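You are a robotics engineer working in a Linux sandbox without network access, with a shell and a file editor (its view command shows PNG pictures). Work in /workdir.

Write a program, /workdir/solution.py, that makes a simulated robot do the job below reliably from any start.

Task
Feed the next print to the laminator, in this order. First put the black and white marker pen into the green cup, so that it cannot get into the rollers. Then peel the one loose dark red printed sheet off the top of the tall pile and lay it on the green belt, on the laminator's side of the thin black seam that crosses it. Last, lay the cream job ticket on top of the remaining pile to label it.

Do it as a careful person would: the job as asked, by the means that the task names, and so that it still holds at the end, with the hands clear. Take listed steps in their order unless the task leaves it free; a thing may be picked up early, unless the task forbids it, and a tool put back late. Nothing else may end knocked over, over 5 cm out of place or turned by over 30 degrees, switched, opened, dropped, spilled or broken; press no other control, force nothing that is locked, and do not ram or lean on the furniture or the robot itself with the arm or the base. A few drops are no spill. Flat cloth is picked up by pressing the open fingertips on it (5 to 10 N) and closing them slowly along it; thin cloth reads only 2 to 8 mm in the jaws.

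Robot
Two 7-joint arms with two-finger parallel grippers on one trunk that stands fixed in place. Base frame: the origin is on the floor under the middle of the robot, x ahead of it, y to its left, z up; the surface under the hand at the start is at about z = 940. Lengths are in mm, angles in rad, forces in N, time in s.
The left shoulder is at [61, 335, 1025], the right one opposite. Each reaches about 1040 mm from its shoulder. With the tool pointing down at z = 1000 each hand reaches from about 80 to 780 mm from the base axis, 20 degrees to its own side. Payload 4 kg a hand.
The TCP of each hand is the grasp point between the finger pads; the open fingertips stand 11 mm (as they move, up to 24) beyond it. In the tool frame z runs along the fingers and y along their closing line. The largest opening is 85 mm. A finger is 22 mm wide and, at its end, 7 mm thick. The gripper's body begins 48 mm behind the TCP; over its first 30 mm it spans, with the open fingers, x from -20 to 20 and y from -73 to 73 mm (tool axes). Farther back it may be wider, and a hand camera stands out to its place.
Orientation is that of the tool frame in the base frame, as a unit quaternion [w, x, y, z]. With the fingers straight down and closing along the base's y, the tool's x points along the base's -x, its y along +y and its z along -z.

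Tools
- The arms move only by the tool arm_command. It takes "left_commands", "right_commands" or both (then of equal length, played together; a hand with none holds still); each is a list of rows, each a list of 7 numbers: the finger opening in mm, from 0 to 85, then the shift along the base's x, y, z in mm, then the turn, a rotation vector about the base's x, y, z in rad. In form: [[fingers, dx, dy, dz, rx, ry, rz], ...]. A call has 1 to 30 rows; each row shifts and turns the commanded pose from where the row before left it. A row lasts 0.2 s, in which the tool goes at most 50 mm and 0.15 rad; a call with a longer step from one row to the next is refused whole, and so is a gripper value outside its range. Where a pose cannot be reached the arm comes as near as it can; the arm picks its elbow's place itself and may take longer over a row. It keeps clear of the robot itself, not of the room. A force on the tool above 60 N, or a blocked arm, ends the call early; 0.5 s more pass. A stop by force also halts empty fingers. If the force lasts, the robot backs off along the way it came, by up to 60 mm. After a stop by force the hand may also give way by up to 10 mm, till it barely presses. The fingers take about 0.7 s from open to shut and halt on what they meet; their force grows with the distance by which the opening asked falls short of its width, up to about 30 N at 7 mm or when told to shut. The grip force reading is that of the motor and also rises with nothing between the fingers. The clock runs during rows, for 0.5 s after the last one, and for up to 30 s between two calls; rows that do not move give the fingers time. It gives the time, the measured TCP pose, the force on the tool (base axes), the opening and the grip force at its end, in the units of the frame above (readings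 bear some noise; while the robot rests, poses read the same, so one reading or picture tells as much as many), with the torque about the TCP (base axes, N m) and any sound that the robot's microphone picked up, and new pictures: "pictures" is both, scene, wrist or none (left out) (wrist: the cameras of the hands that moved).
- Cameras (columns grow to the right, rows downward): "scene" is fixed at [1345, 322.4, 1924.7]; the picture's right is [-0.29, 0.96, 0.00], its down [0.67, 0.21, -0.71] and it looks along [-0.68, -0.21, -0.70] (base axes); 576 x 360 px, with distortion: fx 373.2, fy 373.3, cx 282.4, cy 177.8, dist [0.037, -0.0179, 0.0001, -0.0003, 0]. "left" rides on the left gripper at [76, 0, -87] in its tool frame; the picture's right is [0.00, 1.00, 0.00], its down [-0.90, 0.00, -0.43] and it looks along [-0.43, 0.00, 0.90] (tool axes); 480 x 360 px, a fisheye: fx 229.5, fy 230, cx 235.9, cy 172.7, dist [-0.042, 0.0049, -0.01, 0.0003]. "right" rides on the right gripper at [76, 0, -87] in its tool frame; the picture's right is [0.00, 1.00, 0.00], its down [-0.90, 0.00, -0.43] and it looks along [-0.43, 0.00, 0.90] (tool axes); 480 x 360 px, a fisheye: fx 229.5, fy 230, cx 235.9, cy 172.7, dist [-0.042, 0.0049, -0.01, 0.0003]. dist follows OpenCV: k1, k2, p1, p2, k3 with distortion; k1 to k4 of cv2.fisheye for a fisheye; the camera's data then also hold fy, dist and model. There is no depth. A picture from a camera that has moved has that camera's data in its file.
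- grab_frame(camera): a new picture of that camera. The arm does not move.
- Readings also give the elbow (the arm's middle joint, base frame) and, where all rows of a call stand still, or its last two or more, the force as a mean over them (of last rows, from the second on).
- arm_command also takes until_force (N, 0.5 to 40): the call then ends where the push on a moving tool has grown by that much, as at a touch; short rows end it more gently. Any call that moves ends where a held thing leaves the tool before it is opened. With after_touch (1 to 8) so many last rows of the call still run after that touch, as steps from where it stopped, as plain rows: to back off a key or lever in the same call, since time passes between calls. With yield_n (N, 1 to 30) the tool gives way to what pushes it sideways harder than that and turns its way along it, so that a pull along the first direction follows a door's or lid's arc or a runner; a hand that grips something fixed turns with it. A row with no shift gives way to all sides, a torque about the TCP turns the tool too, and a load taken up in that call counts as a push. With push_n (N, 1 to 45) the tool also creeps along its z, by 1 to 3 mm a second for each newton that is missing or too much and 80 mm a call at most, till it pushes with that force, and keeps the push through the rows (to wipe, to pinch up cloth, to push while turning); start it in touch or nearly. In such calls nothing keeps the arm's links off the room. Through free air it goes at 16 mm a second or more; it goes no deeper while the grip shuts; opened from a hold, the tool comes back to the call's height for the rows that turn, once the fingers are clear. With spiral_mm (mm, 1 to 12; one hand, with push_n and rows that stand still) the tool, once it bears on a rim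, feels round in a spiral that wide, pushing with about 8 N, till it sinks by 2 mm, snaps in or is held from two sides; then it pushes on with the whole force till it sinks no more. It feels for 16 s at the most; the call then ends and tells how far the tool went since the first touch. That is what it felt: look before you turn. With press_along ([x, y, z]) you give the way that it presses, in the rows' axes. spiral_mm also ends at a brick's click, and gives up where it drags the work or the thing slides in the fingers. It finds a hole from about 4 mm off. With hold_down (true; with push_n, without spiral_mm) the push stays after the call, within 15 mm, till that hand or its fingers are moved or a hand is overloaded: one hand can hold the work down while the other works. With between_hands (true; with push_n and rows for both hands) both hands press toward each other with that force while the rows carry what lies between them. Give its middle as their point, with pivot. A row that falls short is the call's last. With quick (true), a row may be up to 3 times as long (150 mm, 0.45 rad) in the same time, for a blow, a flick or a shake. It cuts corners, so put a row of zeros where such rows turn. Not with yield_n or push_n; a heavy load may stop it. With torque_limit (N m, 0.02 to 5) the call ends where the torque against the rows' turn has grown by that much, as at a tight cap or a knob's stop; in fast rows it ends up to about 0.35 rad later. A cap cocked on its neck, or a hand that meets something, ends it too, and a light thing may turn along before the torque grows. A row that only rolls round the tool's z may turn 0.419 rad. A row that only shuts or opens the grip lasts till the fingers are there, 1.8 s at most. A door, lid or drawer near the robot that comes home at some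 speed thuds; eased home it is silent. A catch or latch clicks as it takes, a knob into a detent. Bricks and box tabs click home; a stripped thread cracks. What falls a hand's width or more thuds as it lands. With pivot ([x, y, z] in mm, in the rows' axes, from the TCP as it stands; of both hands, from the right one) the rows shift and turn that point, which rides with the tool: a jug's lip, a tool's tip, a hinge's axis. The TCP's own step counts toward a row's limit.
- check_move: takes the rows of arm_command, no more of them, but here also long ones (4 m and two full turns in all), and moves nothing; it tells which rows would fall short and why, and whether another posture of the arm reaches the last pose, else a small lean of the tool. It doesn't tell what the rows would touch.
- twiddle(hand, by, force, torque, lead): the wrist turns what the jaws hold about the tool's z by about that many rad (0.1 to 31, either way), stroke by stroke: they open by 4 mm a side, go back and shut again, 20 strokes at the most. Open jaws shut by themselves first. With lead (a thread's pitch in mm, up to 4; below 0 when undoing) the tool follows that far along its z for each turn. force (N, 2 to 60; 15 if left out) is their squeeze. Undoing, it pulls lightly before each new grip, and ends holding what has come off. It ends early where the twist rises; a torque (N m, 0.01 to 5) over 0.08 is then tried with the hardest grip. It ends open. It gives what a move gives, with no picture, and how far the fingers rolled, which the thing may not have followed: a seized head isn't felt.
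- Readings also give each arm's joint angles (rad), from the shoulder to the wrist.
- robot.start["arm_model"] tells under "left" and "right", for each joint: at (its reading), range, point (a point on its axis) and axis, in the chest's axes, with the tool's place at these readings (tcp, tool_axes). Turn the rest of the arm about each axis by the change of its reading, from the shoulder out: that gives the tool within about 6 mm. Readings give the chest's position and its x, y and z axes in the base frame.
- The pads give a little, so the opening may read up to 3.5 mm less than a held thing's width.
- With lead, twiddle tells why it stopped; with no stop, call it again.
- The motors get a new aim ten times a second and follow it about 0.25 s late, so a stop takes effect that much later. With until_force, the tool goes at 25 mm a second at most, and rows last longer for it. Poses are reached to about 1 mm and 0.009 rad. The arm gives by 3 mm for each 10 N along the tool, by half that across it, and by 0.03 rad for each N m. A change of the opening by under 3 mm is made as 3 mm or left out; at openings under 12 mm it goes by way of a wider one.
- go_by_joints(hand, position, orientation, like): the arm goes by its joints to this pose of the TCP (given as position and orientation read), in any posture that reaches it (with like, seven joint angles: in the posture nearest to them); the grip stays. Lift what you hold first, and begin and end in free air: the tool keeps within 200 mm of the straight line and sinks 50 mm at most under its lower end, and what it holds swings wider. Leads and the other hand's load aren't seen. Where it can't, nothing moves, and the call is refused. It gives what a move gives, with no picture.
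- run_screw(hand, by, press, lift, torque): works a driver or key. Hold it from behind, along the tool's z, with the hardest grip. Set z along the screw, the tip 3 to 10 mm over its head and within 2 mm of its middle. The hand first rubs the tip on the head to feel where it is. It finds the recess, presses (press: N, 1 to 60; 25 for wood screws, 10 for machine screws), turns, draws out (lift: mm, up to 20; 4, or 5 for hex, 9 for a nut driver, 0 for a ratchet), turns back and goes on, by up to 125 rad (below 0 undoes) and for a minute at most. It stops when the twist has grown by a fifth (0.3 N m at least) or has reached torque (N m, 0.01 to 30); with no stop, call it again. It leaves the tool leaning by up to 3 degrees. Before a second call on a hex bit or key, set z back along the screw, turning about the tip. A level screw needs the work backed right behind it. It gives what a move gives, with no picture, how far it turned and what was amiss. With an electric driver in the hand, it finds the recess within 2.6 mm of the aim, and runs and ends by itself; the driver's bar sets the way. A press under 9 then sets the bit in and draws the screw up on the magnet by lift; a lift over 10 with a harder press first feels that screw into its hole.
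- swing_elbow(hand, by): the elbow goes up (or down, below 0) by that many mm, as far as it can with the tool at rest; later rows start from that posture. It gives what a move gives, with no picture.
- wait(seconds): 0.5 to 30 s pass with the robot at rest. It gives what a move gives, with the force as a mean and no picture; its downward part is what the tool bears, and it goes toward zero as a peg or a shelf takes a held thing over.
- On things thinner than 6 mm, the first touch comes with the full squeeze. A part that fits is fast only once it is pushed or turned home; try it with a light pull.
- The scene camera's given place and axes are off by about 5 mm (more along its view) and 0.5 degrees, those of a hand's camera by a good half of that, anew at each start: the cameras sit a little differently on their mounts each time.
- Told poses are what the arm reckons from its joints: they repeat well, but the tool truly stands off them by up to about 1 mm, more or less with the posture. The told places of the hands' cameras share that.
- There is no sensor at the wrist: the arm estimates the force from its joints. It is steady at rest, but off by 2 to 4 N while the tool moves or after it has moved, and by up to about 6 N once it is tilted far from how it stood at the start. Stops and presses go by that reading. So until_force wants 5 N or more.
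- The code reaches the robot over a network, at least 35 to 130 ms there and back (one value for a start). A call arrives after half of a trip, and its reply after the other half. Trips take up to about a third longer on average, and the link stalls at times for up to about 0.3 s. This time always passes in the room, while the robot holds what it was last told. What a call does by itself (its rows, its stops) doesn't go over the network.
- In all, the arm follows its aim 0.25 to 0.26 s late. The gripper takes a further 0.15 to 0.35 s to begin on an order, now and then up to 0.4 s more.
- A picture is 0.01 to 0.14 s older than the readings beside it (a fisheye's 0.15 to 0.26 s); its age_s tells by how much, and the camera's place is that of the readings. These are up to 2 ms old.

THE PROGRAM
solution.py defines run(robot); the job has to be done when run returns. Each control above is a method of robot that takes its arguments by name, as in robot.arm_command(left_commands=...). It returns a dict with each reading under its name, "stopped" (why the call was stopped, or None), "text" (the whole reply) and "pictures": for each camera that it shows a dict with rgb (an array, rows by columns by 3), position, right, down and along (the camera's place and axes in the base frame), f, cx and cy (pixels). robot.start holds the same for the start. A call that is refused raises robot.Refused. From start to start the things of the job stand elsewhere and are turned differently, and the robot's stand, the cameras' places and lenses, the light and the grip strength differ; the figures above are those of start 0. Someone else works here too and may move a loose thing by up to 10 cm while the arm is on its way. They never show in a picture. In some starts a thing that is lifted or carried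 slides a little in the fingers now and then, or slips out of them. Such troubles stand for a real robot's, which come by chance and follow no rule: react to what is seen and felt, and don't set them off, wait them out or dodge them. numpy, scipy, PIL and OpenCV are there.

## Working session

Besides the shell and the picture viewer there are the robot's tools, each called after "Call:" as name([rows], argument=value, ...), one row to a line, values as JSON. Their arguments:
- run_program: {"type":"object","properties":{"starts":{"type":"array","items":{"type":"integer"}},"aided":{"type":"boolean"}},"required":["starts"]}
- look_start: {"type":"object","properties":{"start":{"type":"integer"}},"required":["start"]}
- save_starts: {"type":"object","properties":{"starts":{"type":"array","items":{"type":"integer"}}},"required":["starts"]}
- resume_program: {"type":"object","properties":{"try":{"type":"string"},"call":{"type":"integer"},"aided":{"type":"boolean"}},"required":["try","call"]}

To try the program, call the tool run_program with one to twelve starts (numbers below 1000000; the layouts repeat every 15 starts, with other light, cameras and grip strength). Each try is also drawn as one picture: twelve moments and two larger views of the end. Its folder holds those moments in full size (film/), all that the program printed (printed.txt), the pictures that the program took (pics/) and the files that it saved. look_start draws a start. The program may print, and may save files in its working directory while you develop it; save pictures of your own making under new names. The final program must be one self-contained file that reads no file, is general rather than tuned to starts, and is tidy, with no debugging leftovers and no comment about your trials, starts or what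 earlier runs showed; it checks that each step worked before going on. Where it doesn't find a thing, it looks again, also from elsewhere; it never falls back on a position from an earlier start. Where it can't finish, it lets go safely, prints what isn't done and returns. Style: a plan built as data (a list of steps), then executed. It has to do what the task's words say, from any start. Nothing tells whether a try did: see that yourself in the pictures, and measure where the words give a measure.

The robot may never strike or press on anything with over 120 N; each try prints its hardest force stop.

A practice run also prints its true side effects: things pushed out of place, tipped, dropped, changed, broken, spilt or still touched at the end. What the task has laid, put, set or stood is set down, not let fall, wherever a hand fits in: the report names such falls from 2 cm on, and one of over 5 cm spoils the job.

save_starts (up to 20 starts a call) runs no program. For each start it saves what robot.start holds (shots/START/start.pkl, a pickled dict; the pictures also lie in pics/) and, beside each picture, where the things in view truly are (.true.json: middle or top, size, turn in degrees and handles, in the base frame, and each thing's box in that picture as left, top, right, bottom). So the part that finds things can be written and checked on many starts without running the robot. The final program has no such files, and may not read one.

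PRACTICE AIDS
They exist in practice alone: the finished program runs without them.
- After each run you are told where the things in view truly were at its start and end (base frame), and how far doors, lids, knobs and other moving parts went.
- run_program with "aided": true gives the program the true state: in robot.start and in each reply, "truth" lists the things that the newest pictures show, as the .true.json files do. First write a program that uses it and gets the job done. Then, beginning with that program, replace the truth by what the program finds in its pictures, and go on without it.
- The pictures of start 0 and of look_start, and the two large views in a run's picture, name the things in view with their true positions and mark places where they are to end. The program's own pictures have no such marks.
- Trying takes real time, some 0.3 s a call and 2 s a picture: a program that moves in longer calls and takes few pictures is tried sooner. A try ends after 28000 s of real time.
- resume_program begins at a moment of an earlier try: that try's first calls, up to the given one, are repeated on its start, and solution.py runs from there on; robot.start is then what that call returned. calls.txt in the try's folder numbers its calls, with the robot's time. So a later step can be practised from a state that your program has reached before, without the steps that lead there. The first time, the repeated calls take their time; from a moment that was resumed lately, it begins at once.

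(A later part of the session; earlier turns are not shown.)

View /workdir/dev/a.png

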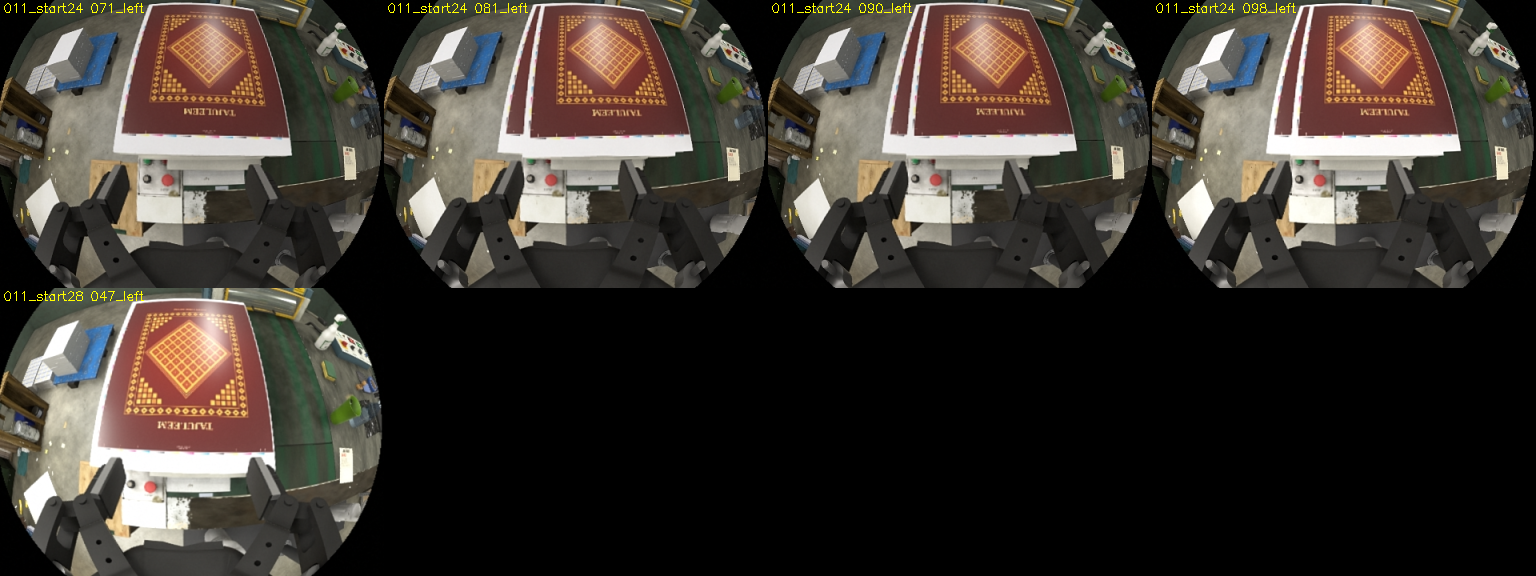

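```bash
cd /workdir && cat build.sh && wc -l src/* && cat src/a_base.py src/b_motion.py
```

```text
#!/bin/bash
# build.sh dev|final [extra]
cd /workdir
cat src/a_base.py src/b_motion.py src/c_vision.py src/d_steps.py > dev/clean.py
if [ "$1" = final ]; then cp dev/clean.py solution.py; else cat dev/clean.py dev/devlog.py $2 > solution.py; fi
python3 -m py_compile solution.py && rm -rf __pycache__
  141 src/a_base.py
  314 src/b_motion.py
  192 src/c_vision.py
  562 src/d_steps.py
 1209 total
"""Feed the next print to the laminator.

The pen is taken by its end and stood in the cup. The sheet and the ticket are
slid part way over an edge and taken by their faces, so that neither is creased.
Lengths are in mm and headings in degrees, in the robot's base frame.
"""
import contextlib
import itertools
from collections import namedtuple

import cv2
import numpy as np
from scipy.spatial.transform import Rotation

BENCH_Z = 940.0
PILE_Z = BENCH_Z + 220.0
BELT_WIDTH = 396.0
SHEET_SIZE = np.array([520.0, 370.0])
TICKET_SIZE = np.array([148.0, 105.0])
PEN_LENGTH, PEN_RADIUS = 135.0, 9.0
CUP_HEIGHT, CUP_FLOOR, CUP_FOOT, CUP_RIM = 150.0, 5.0, 30.0, 41.0
BOTTLE_HEIGHT, BOTTLE_RADIUS = 236.0, 34.0
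PAD_HALF_WIDTH = 11.0
UP = np.array([0.0, 0.0, 1.0])


class Trouble(Exception):
    """An attempt did not work out; the message says what was seen or felt."""


# ---------------------------------------------------------------- geometry

def toward(heading):
    """The level unit vector with this heading."""
    return np.array([np.cos(np.radians(heading)), np.sin(np.radians(heading)), 0.0])


def heading_of(vector):
    return float(np.degrees(np.arctan2(vector[1], vector[0])))


def wrap(degrees, period=360.0):
    return (degrees + period / 2) % period - period / 2


def turn(axis, degrees):
    return Rotation.from_rotvec(np.radians(degrees) * np.asarray(axis, float)).as_matrix()


def tool_axes(heading, dip, roll=0.0):
    """Fingers pointing along heading, dip degrees below the level.

    Roll 0 has the camera underneath, 180 on top; at +-90 one finger is above the other.
    """
    return turn(UP, heading) @ turn([0, 1, 0], dip - 90) @ np.diag([-1.0, 1.0, -1.0]) @ turn(UP, roll)


def tip_reach(opening):
    """How far the fingertips stand beyond the TCP at this opening."""
    return np.sqrt(57.15 ** 2 - (opening / 2 - 5.5) ** 2) - 32.5


class Pose(namedtuple("Pose", "position axes")):
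    """A pose of the tool."""

    @classmethod
    def placing(cls, tool_point, target, axes):
        """The pose with these axes that has a point of the tool at the target."""
        return cls(np.asarray(target, float) - axes @ np.asarray(tool_point, float), axes)

    def point(self, tool_point):
        return self.position + np.asarray(tool_point, float) @ self.axes.T

    def shifted(self, shift):
        return Pose(self.position + shift, self.axes)

    def carried(self, source, target):
        """The pose after it has moved a held thing from one place to another."""
        spin = turn(UP, target.heading - source.heading)
        return Pose(target.centre + spin @ (self.position - source.centre), spin @ self.axes)


class Place(namedtuple("Place", "centre heading")):
    """Where a thing lies or stands, and which way it points."""

    def point(self, ahead=0.0, left=0.0, up=0.0):
        return self.centre + ahead * toward(self.heading) + left * toward(self.heading + 90) + up * UP

    def local(self, points):
        return (np.asarray(points, float) - self.centre) @ turn(UP, self.heading)

    def corners(self, size):
        return np.array([self.point(a * size[0] / 2, b * size[1] / 2)
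                         for a, b in ((1, 1), (-1, 1), (-1, -1), (1, -1))])

    def at_height(self, z):
        return Place(np.r_[self.centre[:2], z], self.heading)

    def facing(self, heading):
        """The same place for a thing whose two ends are alike, pointing more or less this way."""
        return Place(self.centre, heading + wrap(self.heading - heading, 180))

    def distance(self, other):
        return float(np.linalg.norm((self.centre - other.centre)[:2]))

    def near(self, other, shift, twist, period=360.0):
        return self.distance(other) < shift and abs(wrap(self.heading - other.heading, period)) < twist


def place_at(x, y, z, heading=0.0):
    return Place(np.array([x, y, z], float), float(heading))


def steps_between(start, end, stride, swing):
    """Number of equal steps from pose to pose, with the shift and the turn of one step."""
    shift = end.position - start.position
    spin = Rotation.from_matrix(end.axes @ start.axes.T).as_rotvec()
    count = int(max(1, np.ceil(np.linalg.norm(shift) / stride), np.ceil(np.linalg.norm(spin) / swing)))
    return count, shift / count, spin / count


class Solid(namedtuple("Solid", "place half radius top")):
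    """An upright box with rounded vertical edges, standing on the floor."""

    @classmethod
    def post(cls, centre, radius, top):
        return cls(place_at(centre[0], centre[1], 0), np.zeros(2), radius, top)

    @classmethod
    def box(cls, frame, ahead, left, top):
        """A box that spans these two ranges of a place's own axes."""
        middle = Place(frame.point(np.mean(ahead), np.mean(left)), frame.heading)
        return cls(middle, np.array([np.ptp(ahead), np.ptp(left)]) / 2, 0.0, top)

    def distance(self, points):
        excess = np.abs(self.place.local(points)[..., :2]) - self.half
        beside = np.linalg.norm(np.maximum(excess, 0), axis=-1) + np.minimum(excess.max(-1), 0) - self.radius
        above = points[..., 2] - self.top
        return np.hypot(np.maximum(beside, 0), np.maximum(above, 0)) + np.minimum(np.maximum(beside, above), 0)


# ---------------------------------------------------------------- arms

NO_LOAD = np.zeros((0, 4))
ROBOT_HEAD = np.array([[20.0, 0.0, 1680.0, 135.0]])
LEAST_CLEARANCE, GOOD_CLEARANCE = 8.0, 45.0
LEAST_MARGIN, GOOD_MARGIN = 0.04, 0.35
GOOD_ENOUGH, TOLERABLE = 0.6, -0.1
PAPER_WIDTH, PEN_WIDTH = (0.6, 6.0), (12.0, 25.0)


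def gripper_spheres(opening):
    """The gripper as spheres (x, y, z, radius) in the tool frame; the first six are the fingers."""
    half, tip = opening / 2, tip_reach(opening)
    pairs = [(half + 4, tip - 11, 12), (half + 8, tip - 32, 14), (half + 18, tip - 54, 16),
             (48 + opening / 8, -68 - opening / 5, 16)]
    return np.array([[0, side * y, z, radius] for y, z, radius in pairs for side in (1, -1)]
                    + [[0, 0, -62, 28], [0, 0, -104, 43], [70, 0, -100, 22], [48, 0, -165, 34]], float)


class Arm:
    """The kinematic model of one arm; every method takes a batch of postures."""

    def __init__(self, model, chest):
        self.reference = np.array(model["at"])
        self.low, self.high = np.array(model["range"]).T
        self.points = np.array(model["point"]) + chest
        self.directions = np.array(model["axis"]) / np.linalg.norm(model["axis"], axis=1, keepdims=True)
        self.tcp = np.array(model["tcp"]) + chest
        self.axes = Rotation.from_matrix(np.array(model["tool_axes"]).T).as_matrix()
        self.shoulder = self.points[1]
        self.crosses = np.array([np.cross(np.eye(3), d) for d in self.directions])

    def forward(self, postures):
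        """TCP, tool axes, and a point and direction for each joint."""
        postures = np.atleast_2d(postures)
        spin, shift = np.tile(np.eye(3), (len(postures), 1, 1)), np.zeros((len(postures), 3))
        points, directions = [], []
        for joint, cross in enumerate(self.crosses):
            angle = (postures[:, joint] - self.reference[joint])[:, None, None]
            points.append(spin @ self.points[joint] + shift)
            directions.append(spin @ self.directions[joint])
            spin = spin @ (np.eye(3) + np.sin(angle) * cross + (1 - np.cos(angle)) * (cross @ cross))
            shift = points[-1] - spin @ self.points[joint]
        return spin @ self.tcp + shift, spin @ self.axes, np.stack(points, 1), np.stack(directions, 1)

    def solve(self, pose, postures, rounds=8):
        """Move each posture to the pose with the least joint motion; also tells which arrived."""
        postures = np.atleast_2d(postures)
        for _ in range(rounds):
            tcp, axes, points, directions = self.forward(postures)
            error = np.c_[(pose.position - tcp) / 300,
                          Rotation.from_matrix(pose.axes @ axes.transpose(0, 2, 1)).as_rotvec()]
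            miss = np.linalg.norm(error, axis=1)
            if miss.max() < 1e-3:
                break
            effect = np.concatenate([np.cross(directions, tcp[:, None] - points) / 300, directions], 2)
            gram = effect.transpose(0, 2, 1) @ effect + 2e-3 * np.eye(6)
            change = (effect @ np.linalg.solve(gram, error[..., None]))[..., 0]
            change *= np.minimum(1, 0.5 / (np.abs(change).max(1, keepdims=True) + 1e-9))
            postures = np.clip(postures + change, self.low, self.high)
        return postures, miss < 3e-3

    def postures(self, pose):
        """A spread of the postures that reach a pose."""
        seeds = np.random.default_rng(0).uniform(self.low, self.high, (240, 7))
        postures, arrived = self.solve(pose, seeds, 30)
        return postures[arrived]

    def in_range(self, pose):
        """A quick test of whether the wrist could be where this pose needs it."""
        forearm, upper_arm = (np.linalg.norm(self.points[a] - self.points[b]) for a, b in ((5, 3), (3, 1)))
        wrist = pose.point([0, 0, -np.linalg.norm(self.tcp - self.points[5])])
        return np.linalg.norm(wrist - self.shoulder) < forearm + upper_arm

    def margin(self, postures):
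        return np.minimum(postures - self.low, self.high - postures).min(-1)

    def spheres(self, postures, tool_spheres):
        """Centres and radii of spheres that cover the arm; the first five are its upper arm."""
        tcp, axes, points, _ = self.forward(postures)
        flange = tcp - 150 * axes[:, :, 2]
        links = [(points[:, 1], points[:, 3], np.linspace(0.2, 0.84, 5), [50] * 5),
                 (points[:, 3], points[:, 5], np.linspace(0, 1, 6), [64, 50, 48, 48, 48, 58]),
                 (points[:, 5], flange, np.linspace(0.33, 1, 3), [50, 48, 48])]
        centres = [a[:, None] + (b - a)[:, None] * share[:, None] for a, b, share, _ in links]
        centres.append(tcp[:, None] + tool_spheres[:, :3] @ axes.transpose(0, 2, 1))
        return np.concatenate(centres, 1), np.concatenate([link[3] for link in links] + [tool_spheres[:, 3]])


class Hand:
    """One arm of the robot: plans its moves clear of the room and carries them out."""

    def __init__(self, cell, side):
        self.cell, self.side = cell, side
        self.arm = Arm(cell.robot.start["arm_model"][side], np.array(cell.robot.start["chest position"]))
        self.opening = min(85.0, self.width)
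        self.load, self.way_back = NO_LOAD, None

    def reading(self, name):
        return np.array(self.cell.reply[f"{self.side}_{name}"], float)

    @property
    def pose(self):
        return Pose(self.reading("position"), Rotation.from_quat(np.roll(self.reading("orientation"), -1)).as_matrix())

    @property
    def posture(self):
        return self.reading("joint angles")

    @property
    def width(self):
        return float(self.reading("width"))

    @property
    def holding(self):
        return self.opening == 0 and self.width > PAPER_WIDTH[0]

    def outward(self, point):
        """The heading from this arm's shoulder to a point."""
        return heading_of(point - self.arm.shoulder)

    def body(self):
        """The arm as it stands, as spheres (x, y, z, radius)."""
        centres, radii = self.arm.spheres(self.posture, gripper_spheres(self.opening))
        return np.c_[centres[0], radii]

    def clearance(self, postures, working, opening=None):
        """The least gap to the room and the robot. At work, the fingers and their load may touch."""
        gripper = gripper_spheres(self.opening if opening is None else opening)
        centres, radii = self.arm.spheres(postures, gripper[6:] if working else np.r_[gripper, self.load])
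        gaps = [(solid.distance(centres) - radii).min(1) for solid in self.cell.solids.values()]
        for hand in self.cell.hands:
            base = Solid.post(hand.arm.shoulder, 55, hand.arm.shoulder[2] + 55)
            gaps.append((base.distance(centres[:, 5:]) - radii[5:]).min(1))
        others = np.concatenate([ROBOT_HEAD] + [hand.body() for hand in self.cell.hands if hand is not self])
        gaps += [(np.linalg.norm(centres - other[:3], axis=2) - radii - other[3]).min(1) - 10 for other in others]
        gaps += [(np.linalg.norm(centres[:, 12:] - centres[:, [i]], axis=2) - radii[12:] - radii[i]).min(1)
                 for i in range(3)]
        return np.min(gaps, 0)

    def rate(self, postures, route, opening=None, free_legs=0):
        """How well each posture follows a route, from 0 (barely) to 1; below TOLERABLE where it can't.

        Along the first free_legs the fingers and their load have to keep clear as well.
        """
        postures = np.atleast_2d(postures)
        alive, quality = np.arange(len(postures)), np.ones(len(postures))
        for leg, (start, end) in enumerate(zip(route, route[1:] or route)):
            count, shift, spin = steps_between(start, end, 25, 0.15)
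            for step in range(1, count + 1):
                pose = Pose(start.position + step * shift, Rotation.from_rotvec(step * spin).as_matrix() @ start.axes)
                postures, arrived = self.arm.solve(pose, postures)
                gap = self.clearance(postures, leg >= free_legs, opening)
                gap = (gap - LEAST_CLEARANCE) / (GOOD_CLEARANCE - LEAST_CLEARANCE)
                margin = (self.arm.margin(postures) - LEAST_MARGIN) / (GOOD_MARGIN - LEAST_MARGIN)
                quality[alive] = np.minimum(quality[alive], np.where(arrived, np.minimum(gap, margin), -1))
                going = quality[alive] >= TOLERABLE
                postures, alive = postures[going], alive[going]
                if not len(alive):
                    return quality
        return quality

    def options(self, route, opening=None):
        """The postures in which to begin a route, the best first, and the best one's quality."""
        if not all(self.arm.in_range(pose) for pose in route):
            return [], -1.0
        postures = self.arm.postures(route[0])
        if not len(postures):
            return [], -1.0
        quality = self.rate(postures, route, opening)
        order = np.argsort(0.08 * np.linalg.norm(postures - self.posture, axis=1) - quality)
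        return [postures[i] for i in order if quality[i] >= max(TOLERABLE, quality.max() - 0.3)], quality.max()

    def choose(self, candidates, route_of, opening=None, enough=GOOD_ENOUGH):
        """The first candidate whose route is good enough, else the best feasible one, else None."""
        best, best_quality = None, 0.0
        for candidate in candidates:
            quality = self.options(route_of(candidate), opening)[1]
            if quality >= enough:
                return candidate
            if quality > best_quality:
                best, best_quality = candidate, quality
        return best

    def enter(self, route, opening=None):
        """Go through free air to the start of a route, in a posture that can follow all of it."""
        if opening is not None:
            self.set_opening(opening)
        postures, best = self.options(route)
        direct = self.rate(self.posture, [self.pose] + route, free_legs=1)[0]
        if direct >= 0 and direct >= min(GOOD_ENOUGH, best - 0.1):
            return self.move(route[:1])
        for posture in postures[:12]:
            path = self.joint_path(posture)
            if path:
                return self.follow(path)
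        if direct < 0:
            raise Trouble(f"the {self.side} arm has no clear way there")
        return self.move(route[:1])

    def joint_path(self, goal):
        """Postures that lead to the goal by straight joint moves through free air, or None."""
        start = self.posture
        ends = np.array([start, goal])
        near_end = np.minimum(self.clearance(ends, False) - 3, 35)
        floor = self.arm.forward(ends)[0][:, 2].min() - 25
        share = np.linspace(0, 1, 25)[:, None]
        scatter = np.random.default_rng(1).normal(size=(500, 7)) * np.linspace(0, 0.9, 500)[:, None]
        anchors = start + (goal - start) * np.resize([0.5, 0.15, 0.85], 500)[:, None]
        vias = np.clip(anchors + scatter, self.arm.low + 0.1, self.arm.high - 0.1)
        vias = vias[self.clearance(vias, False) > near_end.min()]
        vias = vias[np.argsort(np.linalg.norm(vias - start, axis=1) + np.linalg.norm(vias - goal, axis=1))]
        for path in [[goal]] + [[via, goal] for via in vias]:
            samples = np.concatenate([a + share * (b - a) for a, b in zip([start] + path, path)])
            needed = np.min([gap + 40 * np.abs(samples - end).max(1) for gap, end in zip(near_end, ends)], 0)
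            if (self.arm.forward(samples)[0][:, 2].min() > floor
                    and np.all(self.clearance(samples, False) >= np.minimum(needed, 35))):
                return path
        return None

    def follow(self, path):
        """Run a joint path in hops short enough for the arm to keep to it."""
        for start, end in zip([self.posture] + path, path):
            hops = int(np.ceil(np.abs(end - start)[:6].max() / 1.2 + 1e-6))
            for posture in np.linspace(start, end, hops + 1)[1:]:
                self.hop(posture, 3)

    def hop(self, posture, splits):
        """Go to a posture by the joints; a hop that is refused is halved, and in the end made in a line."""
        pose = Pose(*(value[0] for value in self.arm.forward(posture)[:2]))
        try:
            self.cell.call("go_by_joints", hand=self.side, position=pose.position.tolist(), like=posture.tolist(),
                           orientation=np.roll(Rotation.from_matrix(pose.axes).as_quat(), 1).tolist())
        except Trouble:
            if not splits:
                return self.move([pose])
            self.hop((self.posture + posture) / 2, splits - 1)
            self.hop(posture, splits - 1)
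        return self.check_reply()

    def check_reply(self):
        if self.cell.reply["stopped"]:
            raise Trouble(self.cell.reply["stopped"])

    def send(self, rows, **options):
        rows = [[self.opening, *map(float, row)] for row in rows]
        for first in range(0, len(rows), 30):
            self.cell.call("arm_command", **{f"{self.side}_commands": rows[first:first + 30]}, **options)
            if self.cell.reply["stopped"]:
                break

    def rows(self, route, stride):
        rows = []
        for start, end in zip([self.pose] + route, route):
            count, shift, spin = steps_between(start, end, stride, min(0.14, stride / 200))
            rows += [np.r_[shift, spin]] * count
        return rows

    def move(self, route, stride=35):
        """Move along straight lines through the poses of a route and come to rest."""
        self.send(self.rows(route, stride) + [np.zeros(6)])
        self.check_reply()
        miss = np.linalg.norm(self.pose.position - route[-1].position)
        if miss > 12:
            raise Trouble(f"the {self.side} hand ended {miss:.0f} mm from its aim")

    def set_opening(self, opening):
        if opening != self.opening:
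            self.opening = float(opening)
            self.send([np.zeros(6)] * 3)

    def grip(self, widths):
        """Shut the fingers, and make sure that something of the right thickness is between them."""
        self.set_opening(0)
        if not widths[0] <= self.width <= widths[1]:
            raise Trouble(f"the fingers shut to {self.width:.1f} mm")

    def release(self, opening):
        self.load, self.way_back = NO_LOAD, None
        self.set_opening(opening)

    def feel_toward(self, pose, stride, force=5):
        """Move slowly to a pose, but no further than a touch; tells whether there was one."""
        held = self.holding
        self.send(self.rows([pose], stride), until_force=force)
        if held and not self.holding:
            raise Trouble("the thing has left the fingers")
        return bool(self.cell.reply["stopped"])

    def feel_down(self, pose, slack=7.0):
        """Go down until the hand touches, which is expected at this pose."""
        self.move([pose.shifted((slack + 4) * UP)], 20)
        for force in (5, 8):
            if not self.feel_toward(pose.shifted(-(slack + 8) * UP), 4, force):
                raise Trouble("no surface was felt")
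            if self.pose.position[2] < pose.position[2] + slack:
                return
        raise Trouble("the fingers met something above the surface")

    def slide(self, route, stride=12):
        """Slide what lies under the fingertips along a level route, with a light push."""
        level = [Pose(np.r_[pose.position[:2], self.pose.position[2]], pose.axes) for pose in route]
        self.send([np.zeros(6)] * 3 + self.rows(level, stride), push_n=6, press_along=[0, 0, -1])
        self.check_reply()

    def rise(self, height):
        """Lift the TCP straight up to a height, leaning the tool outward as far as the wrist needs."""
        pose = self.pose
        if pose.position[2] < height:
            tops = [Pose(np.r_[pose.position[:2], height], turn(toward(self.outward(pose.position) - 90), lean) @ pose.axes)
                    for lean in (0, 15, 30, 45)]
            self.move([max(tops, key=lambda top: min(self.rate(self.posture, [pose, top])[0], GOOD_ENOUGH))])
```

```bash
cd /workdir && cat src/c_vision.py
```

```text
# ---------------------------------------------------------------- vision
#
# A thing is found by sliding its outline over the pictures, redrawn onto the level
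# plane in which it lies. An outline is a list of (x, y, outward x, outward y); it
# fits where a colour feature is higher just inside it than just outside.

IMAGE_CIRCLE = 0.96
RED_FIELD = ((-220.0, 242.0), (-180.0, 168.0))
BARREL_LENGTH, BARREL_OFFSET = 80.0, 20.0
BOTTLE_CAP_RADIUS = 16.0


class Area(namedtuple("Area", "middle span")):
    """A level rectangle in which to search: its middle, and how far it goes ahead and sideways."""

    def at_height(self, z):
        return Area(self.middle.at_height(z), self.span)


class View:
    """A picture from a hand's fisheye camera, with the robot itself blanked out."""

    def __init__(self, picture, robot_spheres):
        self.position = np.array(picture["position"], float)
        self.axes = np.array([picture[name] for name in ("right", "down", "along")], float)
        self.focal = np.array([picture["f"], picture["fy"]])
        self.centre = np.array([picture["cx"], picture["cy"]])
        self.bend = np.r_[np.array(picture["dist"])[::-1], 1]
        rgb = np.asarray(picture["rgb"], np.float32)
        clear = np.zeros(rgb.shape[:2], np.uint8)
        cv2.circle(clear, self.centre.astype(int).tolist(), int(IMAGE_CIRCLE * rgb.shape[1] / 2), 1, -1)
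        for centre, radius in zip(robot_spheres[:, :3], robot_spheres[:, 3]):
            distance = np.linalg.norm(centre - self.position)
            if distance > radius:
                size = self.focal[0] * np.arcsin(radius / distance)
                cv2.circle(clear, self.project(centre).astype(int).tolist(), int(size), 0, -1)
        self.colours = np.log(cv2.GaussianBlur(rgb, (0, 0), 0.6) + 15)
        self.colours[clear == 0] = np.nan

    def project(self, points):
        local = (points - self.position) @ self.axes.T
        aside = np.hypot(local[..., 0], local[..., 1]) + 1e-9
        angle = np.arctan2(aside, local[..., 2])
        bent = angle * np.polyval(self.bend, np.minimum(angle, 1.2) ** 2)
        return self.centre + self.focal * local[..., :2] * (bent / aside)[..., None]

    def sample(self, grid, screen=None):
        """The logarithms of red, green and blue on a level grid; NaN where it is hidden, as by the screen."""
        colours = cv2.remap(self.colours, self.project(grid).astype(np.float32), None, cv2.INTER_LINEAR,
                            borderValue=(np.nan,) * 3)
        level = grid[0, 0, 2]
        if screen is not None and level < screen.top:
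            slant = (self.position - grid) / (self.position[2] - level)
            for height in np.linspace(0, screen.top - level - 1, 4):
                colours[screen.distance(grid + height * slant) < 0] = np.nan
        return np.moveaxis(colours, -1, 0)


def whiteness(red, green, blue):
    return np.minimum(np.minimum(red, green), blue) / 0.35


def darkness(red, green, blue):
    return -(red + green + blue) / 0.9


def redness(red, green, _blue):
    return (red - green) / 0.25


def brownness(red, _green, blue):
    return (red - blue) / 0.25


def limeness(red, green, blue):
    return (green - blue - 2 * np.maximum(red - green, 0)) / 0.6


def edge_outline(start, end, count):
    """Points along a straight edge that has the outside on its right."""
    along = np.subtract(end, start) / np.linalg.norm(np.subtract(end, start))
    return np.c_[np.linspace(start, end, 2 * count + 1)[1::2], np.tile([along[1], -along[0]], (count, 1))]


def box_outline(ahead, left, counts):
    corners = [(ahead[0], left[0]), (ahead[1], left[0]), (ahead[1], left[1]), (ahead[0], left[1])]
    return np.concatenate([edge_outline(corners[i], corners[(i + 1) % 4], counts[i % 2]) for i in range(4)])


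def ring_outline(radius, count):
    outward = np.array([toward(heading)[:2] for heading in np.arange(count) * 360 / count])
    return np.c_[radius * outward, outward]


def level_grid(middle, counts, step):
    ahead, left = (np.arange(-count, count + 1) * step for count in counts)
    return middle.point(ahead[:, None, None], left[None, :, None])


def match(views, area, screen, feature, outline, turns, step, gap):
    """The best fit of an outline in an area, and its score: the nearer to 1, the surer."""
    probes = outline[:, :2] + np.array([-gap, gap])[:, None, None] * outline[:, 2:]
    probes = np.rint([probes @ turn(UP, angle)[:2, :2].T / step for angle in turns]).astype(int)
    reach, size = np.abs(probes).max((0, 1, 2)), np.ceil(np.divide(area.span, step)).astype(int)
    grid = level_grid(area.middle, reach + size, step)
    maps = np.array([feature(*view.sample(grid, screen)) for view in views])
    windows = np.lib.stride_tricks.sliding_window_view(maps, 2 * size + 1, axis=(1, 2))
    scores = []
    for inside, outside in probes + reach:
        contrast = np.tanh(windows[:, inside[:, 0], inside[:, 1]] - windows[:, outside[:, 0], outside[:, 1]])
        seen = np.isfinite(contrast)
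        scores.append(contrast.sum((0, 1), where=seen) / (seen.sum((0, 1)) + 0.4 * len(outline)))
    best, *index = np.unravel_index(np.argmax(scores), np.shape(scores))
    return Place(area.middle.point(*(index - size) * step), area.middle.heading + turns[best]), np.max(scores)


def locate(views, area, screen, feature, outline, swing, least, step=3.0):
    """A coarse search and a fine one; None unless the outline scores at least so much."""
    notch = np.degrees(1.5 * step / np.linalg.norm(outline[:, :2], axis=1).max())
    turns = np.linspace(-swing, swing, 2 * int(swing / notch) + 1)
    place, score = match(views, area, screen, feature, outline, turns, step, 1.5 * step)
    if score < least:
        return None
    turns = np.linspace(-notch, notch, 11) if swing else [0]
    return match(views, Area(place, (2 * step, 2 * step)), screen, feature, outline, turns, step / 3, 0.7 * step)[0]


def find_sheet(views, area, screen):
    """The print, by the border between its red field and its white margin."""
    return locate(views, area, screen, redness, box_outline(*RED_FIELD, (12, 9)), 30, 0.28, 4.0)


def find_ticket(views, area, screen):
    return locate(views, area, screen, whiteness, box_outline(*np.outer(TICKET_SIZE, [-0.5, 0.5]), (6, 5)), 90, 0.44)


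def find_pen(views, area, screen):
    """The pen, by its white barrel; the heading points to its cap."""
    outline = box_outline((-BARREL_LENGTH / 2, BARREL_LENGTH / 2), (-PEN_RADIUS, PEN_RADIUS), (6, 2))
    barrel = locate(views, area.at_height(BENCH_Z + PEN_RADIUS + 3), screen, whiteness, outline, 90, 0.55)
    if barrel is None:
        return None
    barrel = max((barrel, Place(barrel.centre, barrel.heading + 180)), key=lambda end: cap_evidence(views, end))
    return Place(barrel.point(BARREL_OFFSET), barrel.heading).at_height(BENCH_Z + PEN_RADIUS)


def cap_evidence(views, barrel):
    """How much the strip beyond the front of the pen's barrel stands out from the ground beside it."""
    grid = level_grid(Place(barrel.point(BARREL_LENGTH / 2 + 30), barrel.heading), (10, 13), 1.5)
    evidence = []
    for view in views:
        across = np.ma.masked_invalid(view.sample(grid)).mean(1).filled(np.nan)
        ground = np.linspace(across[:, :2].mean(1), across[:, -2:].mean(1), across.shape[1], axis=1)
        red, green, blue = across - ground
        evidence.append(np.std(red + green + blue) / 3 + np.mean((red + blue - 2 * green)[8:-8]))
    seen = [value for value in evidence if np.isfinite(value)]
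    return np.mean(seen) if seen else 0.16


def find_cup(views, area, screen):
    rim = locate(views, area.at_height(BENCH_Z + CUP_HEIGHT), screen, limeness, ring_outline(CUP_RIM, 32), 0, 0.33)
    return rim and rim.at_height(BENCH_Z)


def cup_holds_pen(view, cup):
    """Whether a patch of grey or white, like the pen's end, shows inside the cup's rim."""
    grid = level_grid(cup.at_height(BENCH_Z + CUP_HEIGHT), (40, 40), 1.0)
    _, green, blue = view.sample(grid)
    inside = np.linalg.norm((grid - cup.centre)[..., :2], axis=-1) < CUP_RIM - 5
    return np.count_nonzero(inside & (green - blue < 0.3) & (blue > np.log(38))) > 60


def find_bottle(views, area, screen):
    """The water bottle, by its white cap."""
    outline = ring_outline(BOTTLE_CAP_RADIUS, 20)
    cap = locate(views, area.at_height(BENCH_Z + BOTTLE_HEIGHT - 5), screen, whiteness, outline, 0, 0.35)
    return cap and cap.at_height(BENCH_Z)


def find_seam(views, area, screen):
    """Where two thin black lines meet: the seam, and the gap along the belt's outer edge."""
    outline = np.r_[box_outline((-3, 3), (0, 300), (1, 14)), box_outline((-120, 330), (-3, 3), (14, 1))]
    corner, score = match(views, area, screen, darkness, outline, np.linspace(-5, 5, 21), 1.5, 3)
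    return corner if score > 0.2 else None


def find_bench_edge(views, area, screen):
    """The near edge of the bench, where its brown ledge ends."""
    edge, score = match(views, area, screen, brownness, edge_outline((0, 300), (0, -450), 40), [0], 1.0, 3)
    return edge if score > 0.1 else None
```

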